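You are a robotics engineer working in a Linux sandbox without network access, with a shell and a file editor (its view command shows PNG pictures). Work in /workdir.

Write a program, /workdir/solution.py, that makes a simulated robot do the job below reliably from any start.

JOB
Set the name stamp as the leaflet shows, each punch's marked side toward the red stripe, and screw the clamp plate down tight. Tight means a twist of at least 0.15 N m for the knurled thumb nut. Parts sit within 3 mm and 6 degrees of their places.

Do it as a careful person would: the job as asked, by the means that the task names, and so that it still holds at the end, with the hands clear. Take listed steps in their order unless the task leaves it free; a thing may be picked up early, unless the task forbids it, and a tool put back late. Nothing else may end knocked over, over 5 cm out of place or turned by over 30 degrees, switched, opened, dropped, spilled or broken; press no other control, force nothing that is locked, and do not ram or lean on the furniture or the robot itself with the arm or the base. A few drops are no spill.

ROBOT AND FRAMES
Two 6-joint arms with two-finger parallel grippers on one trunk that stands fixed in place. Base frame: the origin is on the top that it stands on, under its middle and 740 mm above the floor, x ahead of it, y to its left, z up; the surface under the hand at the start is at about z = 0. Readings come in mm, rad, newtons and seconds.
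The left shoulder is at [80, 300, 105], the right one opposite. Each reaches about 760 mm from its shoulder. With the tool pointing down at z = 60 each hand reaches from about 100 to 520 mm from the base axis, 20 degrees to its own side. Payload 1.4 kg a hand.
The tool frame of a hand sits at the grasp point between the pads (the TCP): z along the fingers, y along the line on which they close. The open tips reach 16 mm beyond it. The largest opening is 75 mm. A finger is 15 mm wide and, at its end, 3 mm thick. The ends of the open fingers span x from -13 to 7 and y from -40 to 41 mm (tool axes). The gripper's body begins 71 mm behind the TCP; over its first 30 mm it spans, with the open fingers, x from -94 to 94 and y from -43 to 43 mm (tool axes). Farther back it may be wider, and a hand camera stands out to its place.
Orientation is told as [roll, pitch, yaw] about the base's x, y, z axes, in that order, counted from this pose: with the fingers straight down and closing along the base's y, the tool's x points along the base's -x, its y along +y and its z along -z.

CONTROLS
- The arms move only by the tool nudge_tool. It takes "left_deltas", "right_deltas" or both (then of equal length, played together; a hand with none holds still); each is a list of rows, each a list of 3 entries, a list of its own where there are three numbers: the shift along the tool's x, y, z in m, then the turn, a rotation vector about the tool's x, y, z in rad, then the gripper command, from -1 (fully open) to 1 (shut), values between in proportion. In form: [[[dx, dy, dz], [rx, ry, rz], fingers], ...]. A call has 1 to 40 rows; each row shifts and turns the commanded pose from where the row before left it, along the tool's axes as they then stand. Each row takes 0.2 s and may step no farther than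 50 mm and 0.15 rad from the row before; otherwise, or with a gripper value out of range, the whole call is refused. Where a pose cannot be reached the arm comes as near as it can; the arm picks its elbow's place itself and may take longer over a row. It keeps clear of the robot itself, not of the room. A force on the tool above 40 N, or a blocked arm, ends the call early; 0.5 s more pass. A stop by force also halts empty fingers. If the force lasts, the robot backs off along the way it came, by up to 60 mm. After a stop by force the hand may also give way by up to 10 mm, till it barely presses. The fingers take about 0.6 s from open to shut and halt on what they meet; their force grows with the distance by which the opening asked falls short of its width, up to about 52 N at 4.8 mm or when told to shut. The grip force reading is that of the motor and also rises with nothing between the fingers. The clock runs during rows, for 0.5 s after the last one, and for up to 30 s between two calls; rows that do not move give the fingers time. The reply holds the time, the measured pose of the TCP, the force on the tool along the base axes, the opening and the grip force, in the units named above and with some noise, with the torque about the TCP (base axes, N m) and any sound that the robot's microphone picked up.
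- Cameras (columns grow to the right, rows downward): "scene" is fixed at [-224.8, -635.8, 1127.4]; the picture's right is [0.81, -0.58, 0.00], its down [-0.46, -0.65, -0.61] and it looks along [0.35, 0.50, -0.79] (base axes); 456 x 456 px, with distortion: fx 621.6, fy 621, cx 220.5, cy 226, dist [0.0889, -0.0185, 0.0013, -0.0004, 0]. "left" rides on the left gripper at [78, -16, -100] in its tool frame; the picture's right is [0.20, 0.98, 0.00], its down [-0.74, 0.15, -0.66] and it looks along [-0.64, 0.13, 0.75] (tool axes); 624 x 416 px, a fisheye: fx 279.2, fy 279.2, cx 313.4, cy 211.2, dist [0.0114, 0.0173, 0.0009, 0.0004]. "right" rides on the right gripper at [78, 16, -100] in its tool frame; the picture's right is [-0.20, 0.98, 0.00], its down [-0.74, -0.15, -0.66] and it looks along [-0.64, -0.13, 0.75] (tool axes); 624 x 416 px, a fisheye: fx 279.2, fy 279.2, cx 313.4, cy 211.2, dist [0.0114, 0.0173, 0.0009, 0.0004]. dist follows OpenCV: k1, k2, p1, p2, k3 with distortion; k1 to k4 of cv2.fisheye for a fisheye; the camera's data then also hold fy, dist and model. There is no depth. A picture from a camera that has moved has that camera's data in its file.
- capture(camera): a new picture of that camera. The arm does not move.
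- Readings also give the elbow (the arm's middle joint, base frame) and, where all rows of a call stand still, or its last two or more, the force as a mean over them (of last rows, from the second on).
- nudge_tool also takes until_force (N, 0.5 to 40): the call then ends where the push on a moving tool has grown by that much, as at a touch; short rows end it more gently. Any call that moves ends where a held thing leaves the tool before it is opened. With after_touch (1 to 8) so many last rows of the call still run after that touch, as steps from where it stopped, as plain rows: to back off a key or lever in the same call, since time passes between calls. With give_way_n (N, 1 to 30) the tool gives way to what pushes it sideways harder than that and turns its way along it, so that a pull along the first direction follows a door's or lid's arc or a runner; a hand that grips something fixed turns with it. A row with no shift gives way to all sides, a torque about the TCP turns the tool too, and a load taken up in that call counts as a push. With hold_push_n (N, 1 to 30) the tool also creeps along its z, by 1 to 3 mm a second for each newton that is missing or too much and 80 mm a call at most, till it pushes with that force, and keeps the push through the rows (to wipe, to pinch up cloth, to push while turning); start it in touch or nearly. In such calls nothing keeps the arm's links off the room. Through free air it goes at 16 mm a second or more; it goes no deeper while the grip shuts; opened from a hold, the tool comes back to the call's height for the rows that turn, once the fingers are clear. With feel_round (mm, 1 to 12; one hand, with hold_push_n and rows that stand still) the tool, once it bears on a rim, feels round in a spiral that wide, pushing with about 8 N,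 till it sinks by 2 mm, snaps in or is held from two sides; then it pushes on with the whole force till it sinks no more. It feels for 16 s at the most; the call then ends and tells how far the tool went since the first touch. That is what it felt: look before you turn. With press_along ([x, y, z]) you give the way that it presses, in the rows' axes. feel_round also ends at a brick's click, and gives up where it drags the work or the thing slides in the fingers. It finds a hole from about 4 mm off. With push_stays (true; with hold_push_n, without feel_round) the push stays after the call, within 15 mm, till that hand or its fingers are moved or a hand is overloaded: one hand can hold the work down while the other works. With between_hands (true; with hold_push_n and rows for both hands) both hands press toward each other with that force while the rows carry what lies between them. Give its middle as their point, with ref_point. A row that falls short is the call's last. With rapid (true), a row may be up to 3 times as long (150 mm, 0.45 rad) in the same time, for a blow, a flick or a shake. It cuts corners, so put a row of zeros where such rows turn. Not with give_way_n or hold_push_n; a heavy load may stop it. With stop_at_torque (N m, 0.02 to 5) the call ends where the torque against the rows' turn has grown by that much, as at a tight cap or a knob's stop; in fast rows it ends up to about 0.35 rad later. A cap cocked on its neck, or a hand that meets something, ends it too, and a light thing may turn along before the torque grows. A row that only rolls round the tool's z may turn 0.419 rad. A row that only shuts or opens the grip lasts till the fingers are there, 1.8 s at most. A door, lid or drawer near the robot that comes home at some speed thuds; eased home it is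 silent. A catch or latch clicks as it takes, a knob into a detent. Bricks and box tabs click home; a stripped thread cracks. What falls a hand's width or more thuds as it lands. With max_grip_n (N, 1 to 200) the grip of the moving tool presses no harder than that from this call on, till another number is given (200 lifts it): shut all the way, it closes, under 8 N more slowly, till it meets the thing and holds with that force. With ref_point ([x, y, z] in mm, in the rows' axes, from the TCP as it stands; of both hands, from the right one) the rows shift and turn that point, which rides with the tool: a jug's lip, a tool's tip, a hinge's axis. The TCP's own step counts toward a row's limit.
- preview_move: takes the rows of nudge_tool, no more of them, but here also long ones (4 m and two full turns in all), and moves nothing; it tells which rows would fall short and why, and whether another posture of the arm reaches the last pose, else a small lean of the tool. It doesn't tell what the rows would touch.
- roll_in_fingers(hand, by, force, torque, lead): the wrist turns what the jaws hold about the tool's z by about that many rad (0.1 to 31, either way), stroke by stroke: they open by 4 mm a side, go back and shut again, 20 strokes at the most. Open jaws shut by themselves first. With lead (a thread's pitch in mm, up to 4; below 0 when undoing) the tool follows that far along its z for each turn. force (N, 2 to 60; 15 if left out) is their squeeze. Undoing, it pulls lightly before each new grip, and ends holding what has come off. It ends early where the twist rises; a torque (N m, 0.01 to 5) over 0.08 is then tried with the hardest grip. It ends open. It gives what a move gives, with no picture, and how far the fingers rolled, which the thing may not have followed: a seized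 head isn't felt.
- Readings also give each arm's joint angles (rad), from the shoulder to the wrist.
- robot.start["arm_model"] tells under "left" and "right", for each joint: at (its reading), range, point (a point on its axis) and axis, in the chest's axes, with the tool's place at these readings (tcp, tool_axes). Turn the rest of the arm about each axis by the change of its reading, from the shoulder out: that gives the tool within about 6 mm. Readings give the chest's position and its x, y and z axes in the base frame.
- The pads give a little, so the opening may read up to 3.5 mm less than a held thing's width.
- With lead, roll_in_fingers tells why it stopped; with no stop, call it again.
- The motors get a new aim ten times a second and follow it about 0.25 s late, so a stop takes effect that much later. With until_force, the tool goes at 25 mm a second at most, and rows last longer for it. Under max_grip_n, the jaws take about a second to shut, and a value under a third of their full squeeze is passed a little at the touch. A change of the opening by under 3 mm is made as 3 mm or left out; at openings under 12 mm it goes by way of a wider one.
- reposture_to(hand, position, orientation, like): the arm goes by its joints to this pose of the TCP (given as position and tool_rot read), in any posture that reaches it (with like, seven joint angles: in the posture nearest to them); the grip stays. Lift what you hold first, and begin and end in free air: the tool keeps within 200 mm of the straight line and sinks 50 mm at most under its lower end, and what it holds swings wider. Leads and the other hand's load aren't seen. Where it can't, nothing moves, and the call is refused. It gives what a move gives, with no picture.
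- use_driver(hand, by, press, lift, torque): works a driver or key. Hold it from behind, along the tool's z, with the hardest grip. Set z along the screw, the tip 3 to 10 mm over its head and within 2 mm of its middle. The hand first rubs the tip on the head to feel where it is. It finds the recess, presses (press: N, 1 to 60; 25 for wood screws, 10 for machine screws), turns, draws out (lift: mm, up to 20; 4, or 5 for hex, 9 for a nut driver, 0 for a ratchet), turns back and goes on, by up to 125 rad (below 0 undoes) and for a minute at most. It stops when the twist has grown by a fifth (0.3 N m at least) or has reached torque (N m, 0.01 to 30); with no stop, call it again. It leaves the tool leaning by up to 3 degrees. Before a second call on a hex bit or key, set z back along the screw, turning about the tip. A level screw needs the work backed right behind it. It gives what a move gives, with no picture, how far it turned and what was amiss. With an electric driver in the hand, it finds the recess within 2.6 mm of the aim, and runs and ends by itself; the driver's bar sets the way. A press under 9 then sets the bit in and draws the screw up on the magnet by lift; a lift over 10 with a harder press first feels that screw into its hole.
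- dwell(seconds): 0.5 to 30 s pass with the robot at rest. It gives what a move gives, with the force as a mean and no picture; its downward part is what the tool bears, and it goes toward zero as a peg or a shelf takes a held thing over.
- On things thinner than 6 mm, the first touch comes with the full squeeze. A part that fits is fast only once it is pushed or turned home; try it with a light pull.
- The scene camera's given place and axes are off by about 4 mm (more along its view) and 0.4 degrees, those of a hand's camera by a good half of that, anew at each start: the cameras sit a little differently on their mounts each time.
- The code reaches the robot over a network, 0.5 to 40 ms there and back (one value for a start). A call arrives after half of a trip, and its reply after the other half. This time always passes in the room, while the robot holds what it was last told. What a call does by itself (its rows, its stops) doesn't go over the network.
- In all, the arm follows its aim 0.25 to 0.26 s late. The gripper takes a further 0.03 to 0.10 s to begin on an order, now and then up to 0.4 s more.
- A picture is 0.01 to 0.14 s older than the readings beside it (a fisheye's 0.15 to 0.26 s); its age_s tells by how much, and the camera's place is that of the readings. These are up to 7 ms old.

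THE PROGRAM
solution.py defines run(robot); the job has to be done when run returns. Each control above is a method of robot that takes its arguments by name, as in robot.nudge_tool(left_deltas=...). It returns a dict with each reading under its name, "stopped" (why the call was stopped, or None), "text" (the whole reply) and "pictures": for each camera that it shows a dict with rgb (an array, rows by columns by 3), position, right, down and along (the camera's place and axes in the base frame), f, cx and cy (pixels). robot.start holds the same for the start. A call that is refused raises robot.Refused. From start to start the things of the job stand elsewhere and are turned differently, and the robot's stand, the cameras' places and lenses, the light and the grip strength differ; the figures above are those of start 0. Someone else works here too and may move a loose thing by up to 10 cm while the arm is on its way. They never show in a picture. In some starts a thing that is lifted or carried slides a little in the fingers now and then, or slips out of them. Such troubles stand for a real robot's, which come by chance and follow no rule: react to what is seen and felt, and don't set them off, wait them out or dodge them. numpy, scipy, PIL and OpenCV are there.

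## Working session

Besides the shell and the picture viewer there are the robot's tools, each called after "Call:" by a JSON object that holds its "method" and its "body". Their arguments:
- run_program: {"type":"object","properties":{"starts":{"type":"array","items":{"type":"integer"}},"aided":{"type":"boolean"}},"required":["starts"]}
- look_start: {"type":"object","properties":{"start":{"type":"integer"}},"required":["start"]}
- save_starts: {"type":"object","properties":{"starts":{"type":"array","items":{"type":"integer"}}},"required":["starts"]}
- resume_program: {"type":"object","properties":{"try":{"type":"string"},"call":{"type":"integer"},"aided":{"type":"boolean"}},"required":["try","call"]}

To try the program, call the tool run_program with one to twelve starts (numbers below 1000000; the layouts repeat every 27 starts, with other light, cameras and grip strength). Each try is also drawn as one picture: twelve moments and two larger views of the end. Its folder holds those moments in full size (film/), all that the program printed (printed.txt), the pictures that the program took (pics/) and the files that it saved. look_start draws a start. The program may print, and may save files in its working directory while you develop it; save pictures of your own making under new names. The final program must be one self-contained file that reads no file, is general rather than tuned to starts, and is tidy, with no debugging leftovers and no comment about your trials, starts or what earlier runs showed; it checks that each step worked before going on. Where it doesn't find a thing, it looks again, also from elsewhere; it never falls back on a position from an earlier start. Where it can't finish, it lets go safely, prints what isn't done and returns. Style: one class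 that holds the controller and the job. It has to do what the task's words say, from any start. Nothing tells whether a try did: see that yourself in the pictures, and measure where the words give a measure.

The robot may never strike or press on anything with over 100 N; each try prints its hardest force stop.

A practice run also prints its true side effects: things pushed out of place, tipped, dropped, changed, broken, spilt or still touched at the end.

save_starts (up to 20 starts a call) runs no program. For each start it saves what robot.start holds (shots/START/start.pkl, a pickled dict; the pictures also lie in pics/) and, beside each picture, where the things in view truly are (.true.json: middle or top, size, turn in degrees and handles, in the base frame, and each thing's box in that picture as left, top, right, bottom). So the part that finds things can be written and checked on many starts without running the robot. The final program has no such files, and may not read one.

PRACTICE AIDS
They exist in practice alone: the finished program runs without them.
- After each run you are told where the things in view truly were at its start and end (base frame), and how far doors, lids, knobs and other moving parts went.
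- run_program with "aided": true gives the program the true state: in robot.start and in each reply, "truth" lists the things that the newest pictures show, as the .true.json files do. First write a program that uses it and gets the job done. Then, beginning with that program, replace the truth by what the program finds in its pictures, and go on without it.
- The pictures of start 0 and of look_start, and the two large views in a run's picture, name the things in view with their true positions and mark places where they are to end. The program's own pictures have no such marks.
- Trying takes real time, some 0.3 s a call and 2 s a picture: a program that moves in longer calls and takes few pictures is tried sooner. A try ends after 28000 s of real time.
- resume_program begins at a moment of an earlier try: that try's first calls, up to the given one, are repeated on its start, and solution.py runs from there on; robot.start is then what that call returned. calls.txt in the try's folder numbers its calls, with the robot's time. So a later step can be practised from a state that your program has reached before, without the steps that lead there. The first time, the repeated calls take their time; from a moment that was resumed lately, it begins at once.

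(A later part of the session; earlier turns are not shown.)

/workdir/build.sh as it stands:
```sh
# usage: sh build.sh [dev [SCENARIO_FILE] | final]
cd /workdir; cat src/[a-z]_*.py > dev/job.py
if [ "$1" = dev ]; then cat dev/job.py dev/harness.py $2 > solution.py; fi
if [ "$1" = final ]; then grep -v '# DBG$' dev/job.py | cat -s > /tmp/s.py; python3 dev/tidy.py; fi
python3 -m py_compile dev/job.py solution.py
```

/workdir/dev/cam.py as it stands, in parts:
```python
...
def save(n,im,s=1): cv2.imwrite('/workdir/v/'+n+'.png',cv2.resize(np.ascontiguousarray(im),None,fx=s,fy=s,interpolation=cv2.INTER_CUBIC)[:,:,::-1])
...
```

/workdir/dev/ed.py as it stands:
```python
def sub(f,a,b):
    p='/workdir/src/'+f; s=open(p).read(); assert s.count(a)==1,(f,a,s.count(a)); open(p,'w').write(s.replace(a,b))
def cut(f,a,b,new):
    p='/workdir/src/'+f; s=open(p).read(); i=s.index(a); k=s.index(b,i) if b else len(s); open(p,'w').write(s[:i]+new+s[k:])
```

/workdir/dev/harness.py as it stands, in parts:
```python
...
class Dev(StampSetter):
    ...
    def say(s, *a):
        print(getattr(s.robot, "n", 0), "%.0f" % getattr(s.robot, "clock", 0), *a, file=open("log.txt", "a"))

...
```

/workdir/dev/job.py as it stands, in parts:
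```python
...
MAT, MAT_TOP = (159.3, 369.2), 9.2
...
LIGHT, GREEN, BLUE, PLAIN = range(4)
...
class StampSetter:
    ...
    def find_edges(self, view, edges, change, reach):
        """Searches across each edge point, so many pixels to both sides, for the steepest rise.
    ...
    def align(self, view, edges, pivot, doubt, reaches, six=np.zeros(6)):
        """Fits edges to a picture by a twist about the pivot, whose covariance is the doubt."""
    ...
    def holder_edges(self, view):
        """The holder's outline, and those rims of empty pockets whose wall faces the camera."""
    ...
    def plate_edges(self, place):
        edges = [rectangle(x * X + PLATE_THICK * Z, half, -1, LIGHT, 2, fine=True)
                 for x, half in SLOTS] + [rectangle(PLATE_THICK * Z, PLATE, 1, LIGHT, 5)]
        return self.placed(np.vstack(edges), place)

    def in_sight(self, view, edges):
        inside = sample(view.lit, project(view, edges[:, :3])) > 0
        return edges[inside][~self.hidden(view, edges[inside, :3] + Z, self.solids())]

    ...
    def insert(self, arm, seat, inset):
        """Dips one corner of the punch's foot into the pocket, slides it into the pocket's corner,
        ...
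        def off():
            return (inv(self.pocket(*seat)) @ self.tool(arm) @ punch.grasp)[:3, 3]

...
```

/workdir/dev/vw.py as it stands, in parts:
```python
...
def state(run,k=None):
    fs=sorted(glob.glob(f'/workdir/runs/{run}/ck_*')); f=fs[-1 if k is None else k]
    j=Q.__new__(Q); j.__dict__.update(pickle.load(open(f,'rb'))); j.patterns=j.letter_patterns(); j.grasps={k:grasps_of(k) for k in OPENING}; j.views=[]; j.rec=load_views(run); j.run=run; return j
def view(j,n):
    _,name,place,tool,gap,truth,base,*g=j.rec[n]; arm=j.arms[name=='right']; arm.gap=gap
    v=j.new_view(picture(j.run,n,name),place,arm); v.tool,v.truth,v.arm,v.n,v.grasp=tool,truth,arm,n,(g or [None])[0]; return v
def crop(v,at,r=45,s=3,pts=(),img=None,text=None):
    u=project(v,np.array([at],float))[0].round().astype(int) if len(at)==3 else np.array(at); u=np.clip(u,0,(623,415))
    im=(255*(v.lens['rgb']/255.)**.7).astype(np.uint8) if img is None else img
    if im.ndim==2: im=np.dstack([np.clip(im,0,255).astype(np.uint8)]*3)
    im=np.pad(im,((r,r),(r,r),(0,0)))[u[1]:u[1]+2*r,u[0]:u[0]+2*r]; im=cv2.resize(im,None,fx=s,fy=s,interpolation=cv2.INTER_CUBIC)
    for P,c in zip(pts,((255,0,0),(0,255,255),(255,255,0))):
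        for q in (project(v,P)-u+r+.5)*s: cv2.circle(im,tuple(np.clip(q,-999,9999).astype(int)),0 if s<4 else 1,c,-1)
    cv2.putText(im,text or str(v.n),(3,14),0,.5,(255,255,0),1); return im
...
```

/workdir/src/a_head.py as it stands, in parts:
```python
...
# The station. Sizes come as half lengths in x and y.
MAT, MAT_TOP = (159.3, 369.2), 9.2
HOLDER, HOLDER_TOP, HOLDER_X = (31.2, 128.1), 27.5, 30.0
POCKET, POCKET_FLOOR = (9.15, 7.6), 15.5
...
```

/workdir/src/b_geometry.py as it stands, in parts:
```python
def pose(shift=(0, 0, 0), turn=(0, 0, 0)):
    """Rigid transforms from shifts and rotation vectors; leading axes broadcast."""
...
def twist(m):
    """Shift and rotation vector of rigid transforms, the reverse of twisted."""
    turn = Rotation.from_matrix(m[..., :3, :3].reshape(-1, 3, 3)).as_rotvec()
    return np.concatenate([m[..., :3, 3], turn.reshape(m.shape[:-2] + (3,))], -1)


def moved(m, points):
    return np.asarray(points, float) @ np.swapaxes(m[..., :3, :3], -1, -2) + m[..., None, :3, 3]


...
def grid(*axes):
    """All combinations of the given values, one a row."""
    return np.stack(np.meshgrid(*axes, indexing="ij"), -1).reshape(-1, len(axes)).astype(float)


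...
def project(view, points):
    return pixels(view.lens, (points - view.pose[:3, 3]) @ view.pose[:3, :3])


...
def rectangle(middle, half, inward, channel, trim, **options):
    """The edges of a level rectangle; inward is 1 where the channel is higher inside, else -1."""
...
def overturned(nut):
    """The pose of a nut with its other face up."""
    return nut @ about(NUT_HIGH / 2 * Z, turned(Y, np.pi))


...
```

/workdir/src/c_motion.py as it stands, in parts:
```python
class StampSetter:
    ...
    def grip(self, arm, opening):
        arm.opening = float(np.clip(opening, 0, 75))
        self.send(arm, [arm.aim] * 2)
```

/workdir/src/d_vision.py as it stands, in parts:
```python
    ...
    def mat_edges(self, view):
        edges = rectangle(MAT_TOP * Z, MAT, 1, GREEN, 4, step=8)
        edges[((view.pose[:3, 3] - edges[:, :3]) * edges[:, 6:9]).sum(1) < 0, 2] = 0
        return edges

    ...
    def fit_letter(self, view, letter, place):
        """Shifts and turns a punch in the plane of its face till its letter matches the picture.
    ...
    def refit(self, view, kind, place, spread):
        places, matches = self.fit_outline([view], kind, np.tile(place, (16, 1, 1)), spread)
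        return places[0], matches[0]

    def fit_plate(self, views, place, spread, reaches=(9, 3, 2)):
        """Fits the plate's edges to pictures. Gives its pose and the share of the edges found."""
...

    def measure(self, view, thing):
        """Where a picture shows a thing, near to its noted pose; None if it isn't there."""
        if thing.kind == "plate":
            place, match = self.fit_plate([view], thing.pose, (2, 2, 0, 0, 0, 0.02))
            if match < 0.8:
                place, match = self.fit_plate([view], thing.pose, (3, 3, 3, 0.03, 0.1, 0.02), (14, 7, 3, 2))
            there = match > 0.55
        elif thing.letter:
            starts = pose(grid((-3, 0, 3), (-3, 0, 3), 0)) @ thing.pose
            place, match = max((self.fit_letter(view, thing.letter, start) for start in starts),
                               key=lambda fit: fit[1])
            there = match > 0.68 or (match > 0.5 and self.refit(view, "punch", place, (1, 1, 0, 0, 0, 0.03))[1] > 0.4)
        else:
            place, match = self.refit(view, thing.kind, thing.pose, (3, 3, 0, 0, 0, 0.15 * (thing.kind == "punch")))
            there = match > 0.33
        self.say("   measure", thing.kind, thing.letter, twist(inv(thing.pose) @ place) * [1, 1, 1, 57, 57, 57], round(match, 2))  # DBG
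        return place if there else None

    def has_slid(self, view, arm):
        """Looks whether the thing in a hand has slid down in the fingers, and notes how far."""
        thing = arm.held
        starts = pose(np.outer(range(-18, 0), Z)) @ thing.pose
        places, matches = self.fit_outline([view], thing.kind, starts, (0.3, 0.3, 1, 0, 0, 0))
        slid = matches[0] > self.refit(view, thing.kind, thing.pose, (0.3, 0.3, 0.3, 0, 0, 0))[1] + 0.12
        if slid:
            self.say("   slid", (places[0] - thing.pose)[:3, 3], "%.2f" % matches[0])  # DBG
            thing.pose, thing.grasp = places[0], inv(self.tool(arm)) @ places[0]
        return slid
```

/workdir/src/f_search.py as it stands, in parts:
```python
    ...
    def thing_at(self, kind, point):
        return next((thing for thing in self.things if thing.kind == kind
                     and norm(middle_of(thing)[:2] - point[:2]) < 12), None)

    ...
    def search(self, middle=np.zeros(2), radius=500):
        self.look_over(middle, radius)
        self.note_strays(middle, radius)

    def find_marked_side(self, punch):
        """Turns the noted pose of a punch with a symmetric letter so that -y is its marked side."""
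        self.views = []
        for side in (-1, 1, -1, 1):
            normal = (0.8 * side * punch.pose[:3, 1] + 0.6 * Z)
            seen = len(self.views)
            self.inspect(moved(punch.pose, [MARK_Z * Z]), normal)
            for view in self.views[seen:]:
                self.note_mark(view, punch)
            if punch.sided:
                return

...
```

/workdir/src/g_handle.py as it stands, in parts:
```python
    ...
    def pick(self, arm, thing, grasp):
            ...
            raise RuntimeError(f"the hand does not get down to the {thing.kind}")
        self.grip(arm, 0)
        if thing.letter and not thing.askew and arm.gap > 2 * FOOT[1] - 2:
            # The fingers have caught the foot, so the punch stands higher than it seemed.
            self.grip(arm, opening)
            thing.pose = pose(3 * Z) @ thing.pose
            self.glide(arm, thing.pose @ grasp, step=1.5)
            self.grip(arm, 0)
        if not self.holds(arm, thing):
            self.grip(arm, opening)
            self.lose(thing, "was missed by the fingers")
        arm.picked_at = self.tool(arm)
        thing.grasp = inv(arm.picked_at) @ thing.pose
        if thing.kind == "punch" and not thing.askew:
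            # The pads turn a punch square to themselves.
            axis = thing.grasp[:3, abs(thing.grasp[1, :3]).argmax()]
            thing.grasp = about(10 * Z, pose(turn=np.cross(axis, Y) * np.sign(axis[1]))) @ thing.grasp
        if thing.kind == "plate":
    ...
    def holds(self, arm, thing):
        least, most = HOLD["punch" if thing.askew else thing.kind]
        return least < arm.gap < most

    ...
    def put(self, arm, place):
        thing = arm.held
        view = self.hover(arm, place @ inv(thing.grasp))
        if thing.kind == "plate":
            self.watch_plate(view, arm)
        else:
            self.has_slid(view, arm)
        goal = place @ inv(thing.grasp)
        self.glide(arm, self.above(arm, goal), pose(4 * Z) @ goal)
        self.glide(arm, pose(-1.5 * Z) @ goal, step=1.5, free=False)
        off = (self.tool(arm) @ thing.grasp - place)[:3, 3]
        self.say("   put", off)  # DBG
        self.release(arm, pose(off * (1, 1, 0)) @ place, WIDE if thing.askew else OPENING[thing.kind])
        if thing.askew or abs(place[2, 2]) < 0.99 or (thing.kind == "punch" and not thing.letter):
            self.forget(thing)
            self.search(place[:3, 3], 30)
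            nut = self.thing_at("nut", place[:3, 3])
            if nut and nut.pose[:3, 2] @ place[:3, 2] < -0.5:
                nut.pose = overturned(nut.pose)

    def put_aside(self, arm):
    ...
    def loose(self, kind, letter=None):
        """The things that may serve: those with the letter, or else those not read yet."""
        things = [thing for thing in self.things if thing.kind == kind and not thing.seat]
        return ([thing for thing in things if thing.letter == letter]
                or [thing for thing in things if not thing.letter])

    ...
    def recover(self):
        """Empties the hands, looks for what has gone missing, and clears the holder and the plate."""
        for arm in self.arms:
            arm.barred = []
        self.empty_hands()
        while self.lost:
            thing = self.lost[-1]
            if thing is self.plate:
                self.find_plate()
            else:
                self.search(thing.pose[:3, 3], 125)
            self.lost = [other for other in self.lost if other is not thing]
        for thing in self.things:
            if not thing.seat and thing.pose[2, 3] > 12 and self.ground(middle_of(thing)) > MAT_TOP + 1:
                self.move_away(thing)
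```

View /workdir/v/a.png

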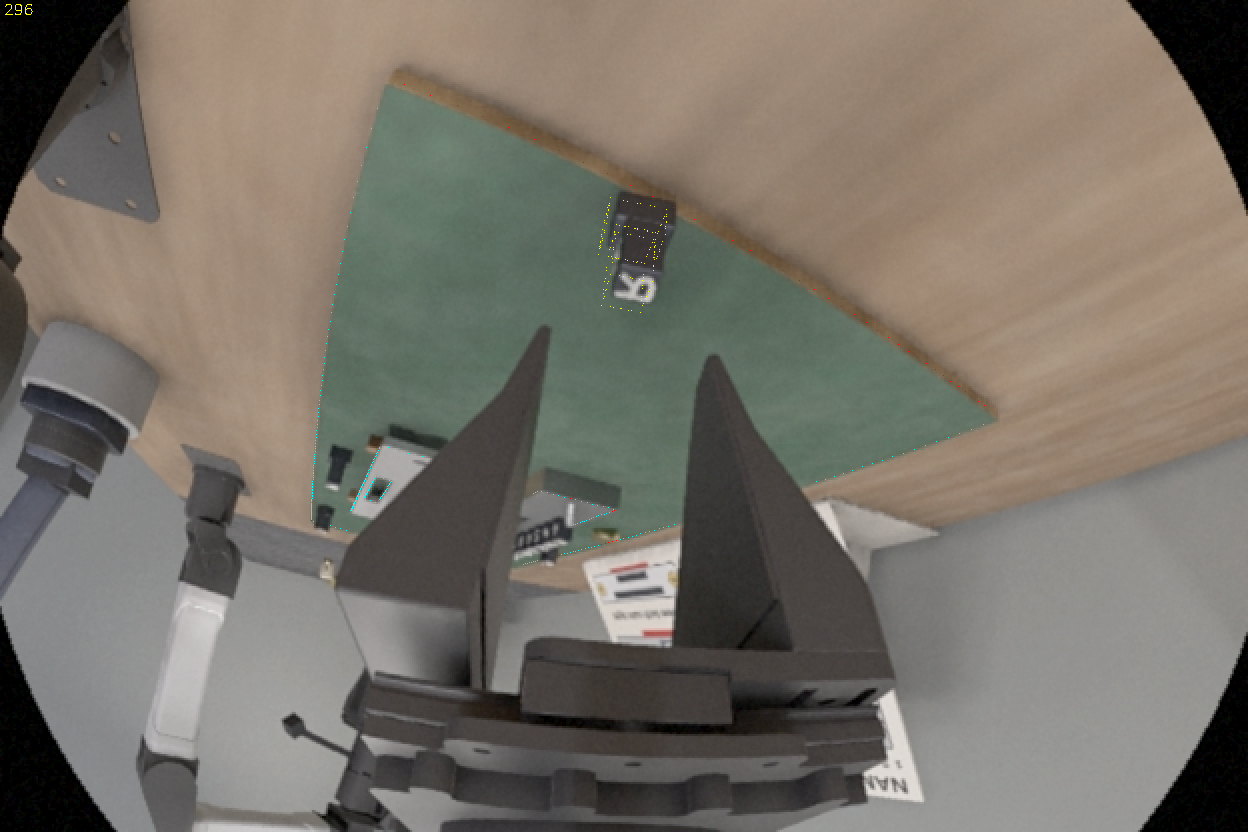

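```bash
cd /workdir && cat > dev/t44.py <<'E'
import sys; sys.path[:0]=['/workdir/dev']
from vw import *
ims=[]
for run in ['025_start27','025_start28','025_start32','025_start39','025_start43','025_start50']:
    j=state(run,3)
    for ax,sg in ((0,-1),(0,1),(1,1),(1,-1)):
        c=[(sg*r[2][ax,3]-MAT[ax],n) for n,r in j.rec.items()]
        d,n=max(c)
        v=view(j,n); p=v.pose[:3,3].copy(); p[2]=4; p[ax]=sg*MAT[ax]; o=1-ax; p[o]=np.clip(p[o],-MAT[o]+20,MAT[o]-20)
        line=np.array([p+np.eye(3)[o]*t for t in range(-30,31,3)]); top=line.copy(); top[:,2]=MAT_TOP; bot=line.copy(); bot[:,2]=0
        ims.append(crop(v,p,35,4,[top,bot],text='%s %d ax%d %+d out %.0f'%(run[-2:],n,ax,sg,d)))
cam.save('a',cam.grid(ims,4)[:,:,:])
E
python3 dev/t44.py
```

```text
(no output)
```

View /workdir/v/a.png

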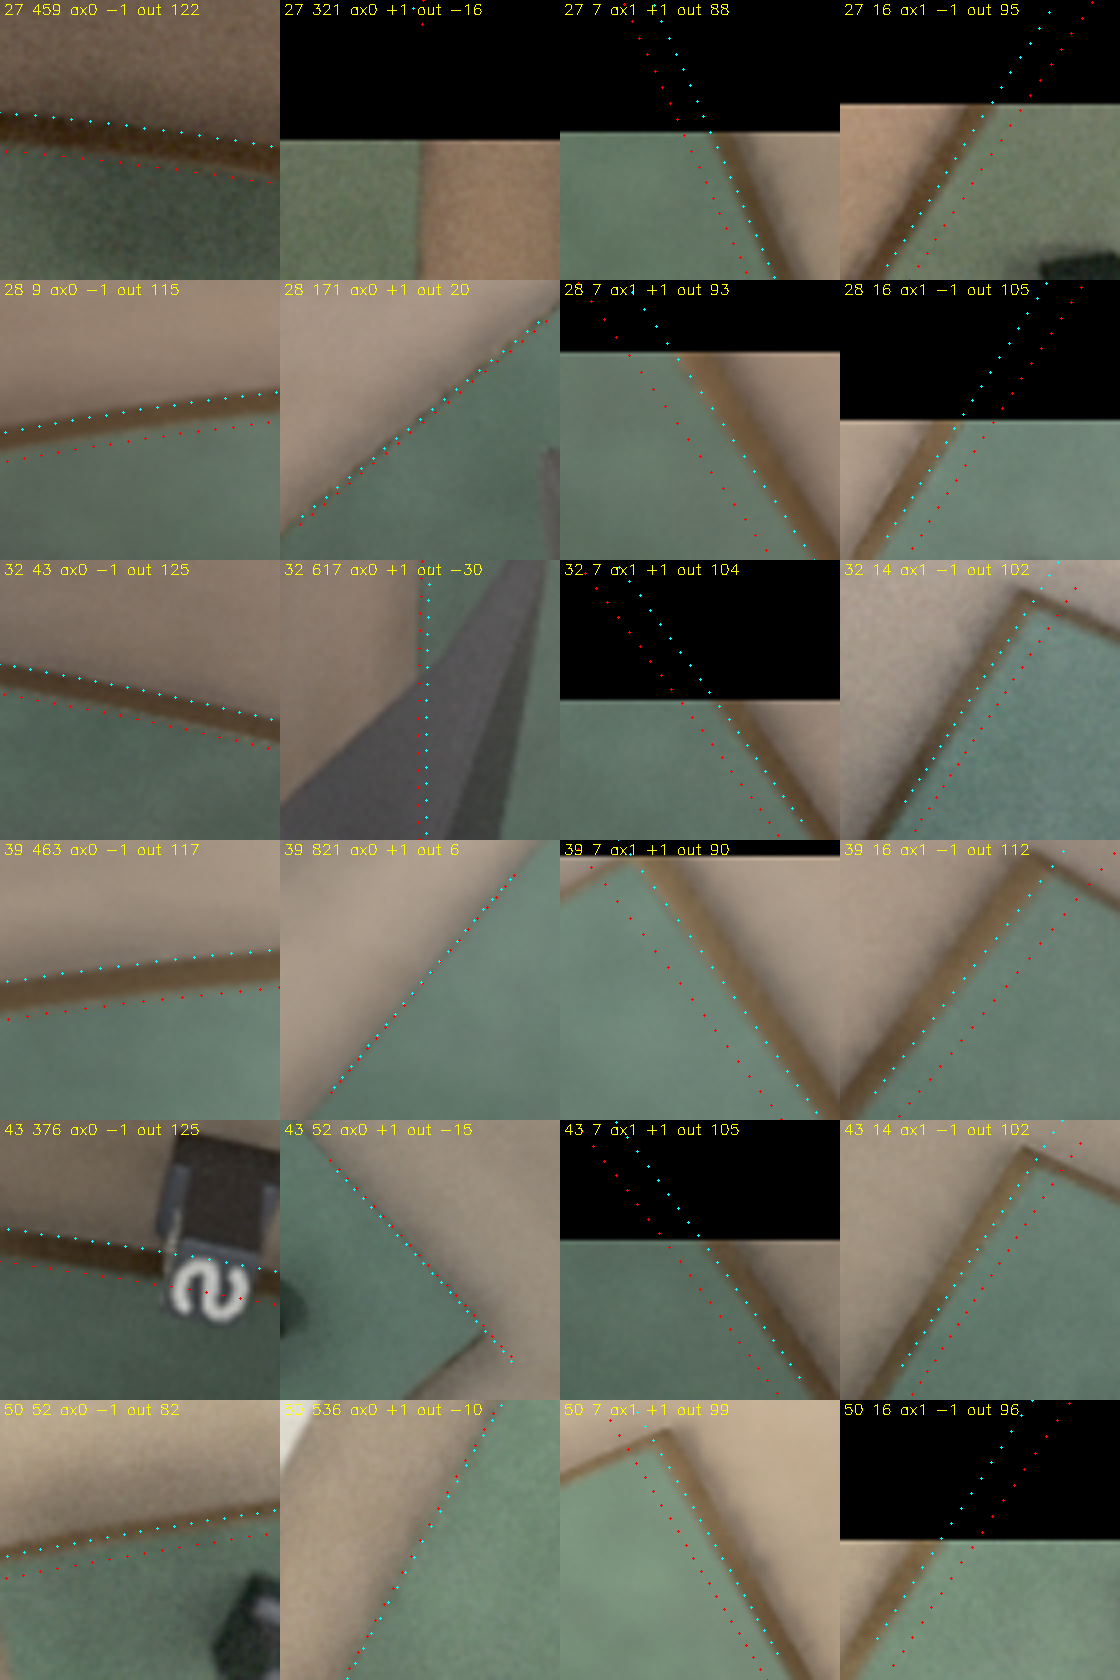

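```bash
cd /workdir && cat > dev/t45.py <<'E'
import sys; sys.path[:0]=['/workdir/dev']
from vw import *
res={z:[] for z in (0,6,7,7.5,8,8.5,9.2)}
for run in ['025_start27','025_start28','025_start32','025_start39','025_start43','025_start50','025_start48']:
    j=state(run,1)
    for n,r in j.rec.items():
        if n>60: break
        if max(abs(r[2][:2,3])-MAT)<50: continue
        v=view(j,n); row=[]
        for z in res:
            e=rectangle(MAT_TOP*Z,MAT,1,GREEN,4,step=8); out=((v.pose[:3,3]-e[:,:3])*e[:,6:9]).sum(1)<0; e[out,2]=z
            E=j.in_sight(v,np.vstack([e,j.holder_edges(v),j.plate_edges(j.plate.pose)]))
            f=j.align(v,E,v.pose,np.diag([5,5,5,.02,.02,.02])**2,(10,7,3,2,2))
            t,ac,seen,found=j.find_edges(v,E,f.change,3); off=((project(v,moved(f.change,E[:,:3]))-t)*ac).sum(1)
            res[z].append(np.mean(np.minimum(off[found]**2,1))); row.append(res[z][-1])
            if z==8: six=f.six
        print(run[-2:],n,np.array(row)*100,six*[1,1,1,57,57,57])
print({z:round(np.mean(r),4) for z,r in res.items()})
E
python3 dev/t45.py | tail -45
```

```text
27 7 [15.97 13.35 13.14 13.04 13.02 13.01 13.03] [ 3.79  1.83 -2.89  0.24  0.02 -0.05]
27 16 [21.51 16.86 16.46 16.34 16.38 16.29 16.23] [-4.05  1.19 -3.52  0.19 -0.04  0.07]
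27 58 [24.16  6.16  4.85  6.13  8.63 11.84 18.66] [-0.36  0.67 -1.5   0.2  -0.05  0.03]
28 7 [26.61 21.85 21.15 21.02 20.91 21.03 21.21] [ 5.26  0.76 -3.25  0.18 -0.04 -0.09]
28 9 [15.44 14.49  9.62  8.6   8.7   9.99 13.72] [ 3.94  2.12 -4.88  0.34 -0.56  0.01]
28 16 [17.45 12.31 11.56 11.29 11.05 11.02 10.79] [-4.86  1.06 -2.45  0.18  0.05  0.08]
28 18 [11.91  6.59  6.1   6.    5.72  5.68  5.72] [-0.49 -0.97 -2.14 -0.04  0.01  0.01]
28 49 [8.36 5.66 5.35 5.32 5.31 5.33 5.38] [-1.1  -0.67 -1.56 -0.13 -0.12 -0.01]
28 51 [1.98 1.73 1.72 1.7  1.59 1.62 1.66] [ 2.25 -1.54 -0.61  0.03 -0.09  0.01]
28 54 [28.73  7.66  5.37  5.53  6.68  8.11 11.46] [ 1.11 -0.02 -2.06  0.1  -0.37  0.15]
32 7 [17.63 13.68 13.48 13.41 13.2  13.06 13.06] [ 5.    1.61 -2.87  0.29 -0.05 -0.09]
32 14 [29.6  19.73 19.1  18.82 18.52 18.46 18.49] [-3.81  2.44 -6.96  0.34 -0.18  0.09]
32 18 [16.57 13.57 13.43 13.47 13.36 13.49 13.41] [-1.   -1.24 -2.65 -0.05  0.07  0.07]
32 43 [ 9.34 10.24  6.38  6.2   7.18  9.47 13.16] [-0.15  0.17 -0.81  0.03  0.08 -0.04]
32 51 [4.21 3.96 4.46 4.63 4.78 4.96 5.28] [ 2.95 -1.77 -1.93  0.03 -0.07  0.02]
39 7 [25.46 21.79 22.02 21.97 21.89 21.85 21.9 ] [ 4.85  0.98 -4.33  0.21  0.   -0.09]
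39 11 [ 7.6  13.62  8.45  7.29  7.07  7.79 10.48] [-0.82  0.26  0.02  0.04  0.14 -0.02]
39 14 [15.25 11.07 10.95 10.94 10.95 11.02 11.24] [-0.77 -1.55 -3.09 -0.05  0.01  0.01]
39 16 [30.21 26.78 26.56 26.46 26.33 26.17 26.48] [-5.77  0.05 -4.98  0.09 -0.04  0.06]
39 49 [4.84 3.99 4.18 4.09 4.01 3.82 3.79] [ 2.13 -1.88 -0.75 -0.   -0.04 -0.01]
39 56 [28.62 12.39 10.02  9.69 10.07 11.06 13.63] [ 0.31 -0.25 -1.27  0.02 -0.16  0.07]
43 7 [17.97 13.23 12.89 12.63 12.52 12.43 12.21] [ 4.98  1.67 -3.66  0.26 -0.   -0.08]
43 14 [24.79 16.45 15.99 15.76 15.55 15.44 15.62] [-3.87  2.37 -6.27  0.32 -0.14  0.07]
43 48 [40.66  4.71  3.22  2.97  3.38  4.2   6.72] [ 1.72 -0.21 -2.68  0.34 -0.08  0.29]
50 7 [20.67 12.71 12.41 12.2  12.03 12.08 12.03] [ 3.94  2.46 -5.64  0.33  0.1  -0.07]
50 16 [29.58 25.48 24.9  24.73 24.59 24.45 24.32] [-4.38  0.47 -2.16  0.11  0.03  0.07]
50 52 [30.95 14.7  14.61 14.84 15.45 16.43 18.4 ] [-0.97 -0.83 -1.41  0.33  0.06  0.29]
48 7 [21.28 12.16 11.68 11.34 11.23 11.17 11.13] [ 3.71  2.27 -6.06  0.29  0.18 -0.08]
48 16 [17.64 12.71 12.27 12.08 11.79 11.69 11.52] [-3.99  0.37 -1.92  0.11  0.04  0.07]
48 52 [25.03  8.6   5.59  4.63  3.98  3.63  3.68] [ 1.52 -1.22 -2.5   0.26 -0.17  0.4 ]
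{0: np.float64(0.1967), 6: np.float64(0.1261), 7: np.float64(0.116), 7.5: np.float64(0.1144), 8: np.float64(0.1153), 8.5: np.float64(0.1189), 9.2: np.float64(0.1281)}
```

```bash
cd /workdir && python3 - <<'E'
import sys; sys.path.insert(0,'dev')
from ed import *
sub('a_head.py',"MAT, MAT_TOP = (159.3, 369.2), 9.2\n","MAT, MAT_TOP, FELT_BOTTOM = (159.3, 369.2), 9.2, 7.5\n")
sub('d_vision.py',"edges[:, 6:9]).sum(1) < 0, 2] = 0","edges[:, 6:9]).sum(1) < 0, 2] = FELT_BOTTOM")
cut('d_vision.py','    def measure(self, view, thing):','    def has_slid','''    def measure(self, view, thing):
        """Where a picture shows a thing, near to its noted pose; None if it isn't there."""
        place = thing.pose
        if thing is self.plate:
            for spread, reaches, needed in (((2, 2, 0, 0, 0, 0.02), (9, 3, 2), 0.8),
                                            ((3, 3, 3, 0.03, 0.1, 0.02), (14, 7, 3, 2), 0.55)):
                place, match = self.fit_plate([view], thing.pose, spread, reaches)
                self.say("   measure plate", twist(inv(thing.pose) @ place) * [1, 1, 1, 57, 57, 57], round(match, 2))  # DBG
                if match > needed:
                    return place
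            return None
        if thing.letter:
            starts = pose(grid(range(-6, 7, 3), range(-6, 7, 3), 0)) @ place
            read, match = max((self.fit_letter(view, thing.letter, start) for start in starts),
                              key=lambda fit: fit[1])
            self.say("   measure letter", thing.letter, twist(inv(thing.pose) @ read) * [1, 1, 1, 57, 57, 57], round(match, 2))  # DBG
            if match > 0.68:
                return read
            if match > 0.5:
                place = read
            elif self.troubles < 2:
                return None
        turn = 0.15 * (thing.kind == "punch")
        place, match = self.refit(view, thing.kind, place, (3, 3, 0, 0, 0, turn))
        self.say("   measure outline", thing.kind, thing.letter, twist(inv(thing.pose) @ place) * [1, 1, 1, 57, 57, 57], round(match, 2))  # DBG
        return place if match > 0.33 - 0.02 * min(self.troubles, 4) else None

''')
sub('g_handle.py',"""            self.search(place[:3, 3], 30)
            nut = self.thing_at("nut", place[:3, 3])
            if nut and nut.pose[:3, 2] @ place[:3, 2] < -0.5:
                nut.pose = overturned(nut.pose)
""","""            self.find_again(thing, 30)
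""")
sub('g_handle.py',"                self.search(thing.pose[:3, 3], 125)\n","                self.find_again(thing, 125)\n")
sub('f_search.py',"    def find_marked_side(","""    def find_again(self, thing, radius):
        \"\"\"Searches around a thing's last pose. A nut that is still there has the same face up.\"\"\"
        self.search(thing.pose[:3, 3], radius)
        for nut in self.loose("nut") if thing.kind == "nut" else ():
            near = norm((nut.pose - thing.pose)[:2, 3]) < 30
            if near and nut.pose[:3, 2] @ thing.pose[:3, 2] < -0.5:
                nut.pose = overturned(nut.pose)

    def find_marked_side(""")
E
grep -n -A75 "== punch 5 of line 1" runs/025_start27/log.txt | cut -c1-200 | head -72; grep -n "N\b" runs/025_start27/log.txt | grep "!!" | cut -c1-250
```

```text
73:186 354 == punch 5 of line 1 real 298 cpu 30 MB 364
74-186 354   plan A [132. -12.] 4.5 direct right 20.0 0.0
75-186 354   plan A [-175. -259.] 27.6 right -30.0 0.0 -> [ -76. -172.] [0. 0. 1.] 1 2
76-186 354   plan A [ 92. 258.] 8.5 direct left 20.0 1.5
77-189 358    measure punch A [ 0.07  0.33  0.    0.    0.   -0.02] 0.97
78-191 362    down 39.0 [ 1.75 -1.03  1.16]
79-196 367    at grasp [-0.69 -0.18  0.26 -0.05 -0.28 -0.23]
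80-197 368   !! stopped in row 1 (right hand): the force on the tool passed its limit at 40 N (the readings are from after the stop); the commanded pose is now the measured one
81-197 368    holds 11.0 [-4.56  0.06 -3.34  0.25 -1.13 -0.34]
82-203 378    over [3.17 2.71 2.94] [  9.73 -11.92   0.08]
83-204 379    dipped [ 4.34  2.96 -1.19] [  9.8  -12.14   0.05]
84-205 381    cornered [-1.02 -4.64 -3.43] [  9.43 -11.78   0.2 ]
85-206 384    upright [-3.67 -6.73 -2.65] [-1.21  0.62  0.55]
86-206 384    down [-3.67 -6.73 -2.65] [-1.21  0.62  0.55]
87-215 396    over [3.57 4.55 3.42] [  9.81 -11.95  -0.14]
88-216 397    dipped [ 2.95  3.08 -2.46] [  9.88 -12.01  -0.07]
89-217 399    cornered [-2.49 -2.31 -3.15] [  9.68 -11.7    0.24]
90-218 402    upright [-4.57 -7.59 -2.39] [-1.2   0.62  0.69]
91-218 402    down [-4.57 -7.59 -2.39] [-1.2   0.62  0.69]
92-223 410    over [2.71 1.81 2.84] [  9.79 -11.93   0.15]
93-224 411    dipped [ 3.47  1.34 -2.87] [  9.72 -12.06  -0.16]
94-225 413    cornered [-4.71 -3.52 -3.39] [  9.69 -11.63   0.05]
95-226 416    upright [-5.92 -5.33 -2.24] [-0.82  1.01  0.55]
96-226 416    down [-5.92 -5.33 -2.24] [-0.82  1.01  0.55]
97-232 424    over [3.08 4.97 4.36] [ 10.01 -12.01   0.1 ]
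98-233 426    dipped [ 2.28  5.16 -1.39] [ 10.03 -11.76   0.19]
99-234 428    cornered [-4.82 -4.82 -2.32] [  9.54 -11.52   0.2 ]
100-235 431    upright [-3.88 -5.88 -2.28] [-1.18  0.61  0.46]
101-235 431    down [-3.88 -5.88 -2.28] [-1.18  0.61  0.46]
102-235 431 TROUBLE punch 5 of line 1 the punch does not go into its pocket
103:235 431 == punch 5 of line 1 real 368 cpu 34 MB 364
104-239 436    slid [ 0.55 -0.02 -5.83] 0.36
105-241 441    put [-0.93 -1.1  -4.16]
106-243 444   plan A [111. -45.] 5.1 direct right 20.0 0.0
107-243 444   plan A [-175. -259.] 30.0 right -25.0 0.0 -> [ -80. -172.] [0. 0. 1.] 1 1
108-243 444   plan A [ 92. 258.] 10.1 direct left 25.0 1.5
109-246 447    measure punch A [-1.32  0.35  0.    0.    0.   -0.44] 0.98
110-248 452    down 39.0 [-0.39  0.1  -0.91]
111-248 452    at grasp [-0.39  0.1  -0.91  0.11 -0.07 -0.03]
112-249 453    holds 11.0 [-0.32  0.06 -1.05  0.23 -0.3  -0.03]
113-250 456   !! stopped in row 7 (right hand): the held thing left the tool; the commanded pose is now the measured one
114-250 456 TROUBLE punch 5 of line 1 stopped in row 7 (right hand): the held thing left the tool; the commanded pose is now the measured one
115:250 456 == punch 5 of line 1 real 387 cpu 37 MB 389
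116-262 471 strays punch [([-92.0, 50.0], 104)]
117-262 471 strays nut []
118-262 471   mark S [96.91 14.94] -1 0.21103801 0.58
119-262 471 things R(-27,99) S(-3,156) K(-19,-276) L(-19,-227) E(-19,-180) B(99,96) S(97,15) H(148,-276) S(-180,-53) A(-175,-259) A(92,258) L(207,12) nut(122,-143) nut(143,32) A(113,-42)
120-262 471   plan A [-175. -259.] 32.9 right -25.0 3.0 -> [-108. -172.] [0. 0. 1.] 1 1
121-262 471   plan A [ 92. 258.] 10.1 direct left 30.0 1.5
122-262 471   plan A [113. -42.] 6.2 direct right 20.0 0.0
123-265 478    measure punch A [0.48 0.28 0.   0.   0.   1.05] 0.97
124-267 482    down 39.0 [-1.59  0.73 -2.13]
125-270 485    at grasp [-0.54  0.5   0.3  -0.1  -0.08  0.18]
126-271 487    holds 11.0 [-1.63 -0.79 -0.83  0.25 -0.41  0.18]
127-279 498    over [3.71 2.72 3.1 ] [  9.77 -11.9    0.02]
128-280 500    dipped [ 3.81  2.78 -2.69] [ 10.16 -12.25  -0.09]
129-281 502    cornered [ 0.87 -0.95 -3.73] [  9.61 -11.93   0.02]
130-282 505    upright [ 0.4  -1.44 -7.24] [-0.28 -0.45  0.13]
131-283 506    down [  0.7   -0.82 -11.82] [-0.01 -0.06  0.15]
132-285 509 == punch 6 of line 1 real 436 cpu 42 MB 389
133-288 518   mark S [ -2.94 155.87] -1 0.24614723 0.50
134-288 518   plan S [ -3. 156.] 17.2 left 5.0 0.0 -> [-88. 176.] [0. 0. 1.] 1 1
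135-288 518   plan S [97. 15.] 8.5 direct left 20.0 1.5
136-288 518   plan S [-180.  -53.] 5.2 direct right 20.0 0.0
137-292 529    measure punch S [0.52 0.62 0.   0.   0.   1.04] 0.96
138-295 534    down 39.0 [ 0.62 -1.92 -1.09]
139-297 536    at grasp [ 0.45  0.14  0.93 -0.02 -0.09  0.13]
140-301 541    holds 11.0 [-1.21  0.63 -3.19 -0.16  0.03 -0.04]
141-310 554    over [3.62 4.85 3.75] [ 10.16 -11.89   0.29]
142-311 555    dipped [4.18 3.95 0.19] [ 10.1  -12.12   0.08]
143-312 557    cornered [-0.11  0.31 -0.45] [ 10.28 -12.    -0.18]
144-313 560    upright [ 0.2  -0.69 -5.58] [ 0.24 -0.45 -0.05]
80:197 368   !! stopped in row 1 (right hand): the force on the tool passed its limit at 40 N (the readings are from after the stop); the commanded pose is now the measured one
```

```bash
cd /workdir && python3 dev/vw.py 025_start27 0.8 3 189 199-203 246 265 && sed -n 188,200p runs/025_start27/calls.txt | cut -c1-200; grep -h "force on the tool" runs/*/log.txt | cut -c1-120; grep -l "force on the tool" runs/*/log.txt
```

```text
188 357.9 s nudge_tool
189 357.9 s capture
190 359.7 s nudge_tool
191 362.3 s nudge_tool
192 363.2 s nudge_tool
193 364.1 s nudge_tool
194 365.0 s nudge_tool
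195 365.9 s nudge_tool
196 366.9 s nudge_tool
197 367.7 s nudge_tool
198 370.1 s nudge_tool
199 370.8 s reposture_to
200 374.1 s nudge_tool
68 163   !! stopped in row 4 (right hand): the force on the tool passed its limit at 40 N (the readings are from after t
68 163 TROUBLE punch 1 of line 1 stopped in row 4 (right hand): the force on the tool passed its limit at 40 N (the read
897 1776   !! stopped in row 15 (right hand): the force on the tool passed its limit at 40 N (the readings are from afte
897 1776 TROUBLE the right nut stopped in row 15 (right hand): the force on the tool passed its limit at 40 N (the readi
197 368   !! stopped in row 1 (right hand): the force on the tool passed its limit at 40 N (the readings are from after 
runs/021_start5/log.txt
runs/022_start63/log.txt
runs/025_start27/log.txt
```

View /workdir/v/a.png

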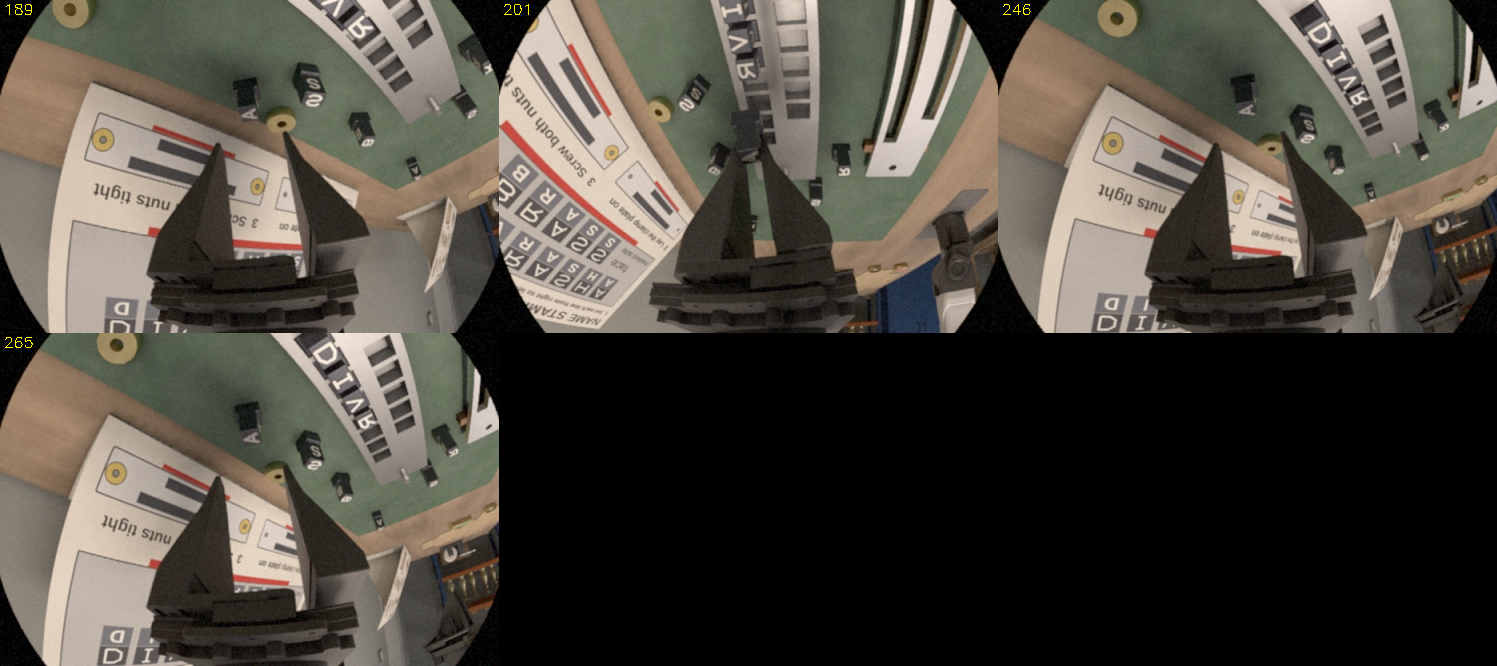

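```bash
cd /workdir && python3 - <<'E'
import sys; sys.path.insert(0,'dev')
from ed import *
sub('g_handle.py',"        if not self.holds(arm, thing):\n            self.grip(arm, opening)","        if arm.reply[\"stopped\"] or not self.holds(arm, thing):\n            self.grip(arm, opening)")
E
sh build.sh dev; cp -r src src_026
```

```text
(no output)
```

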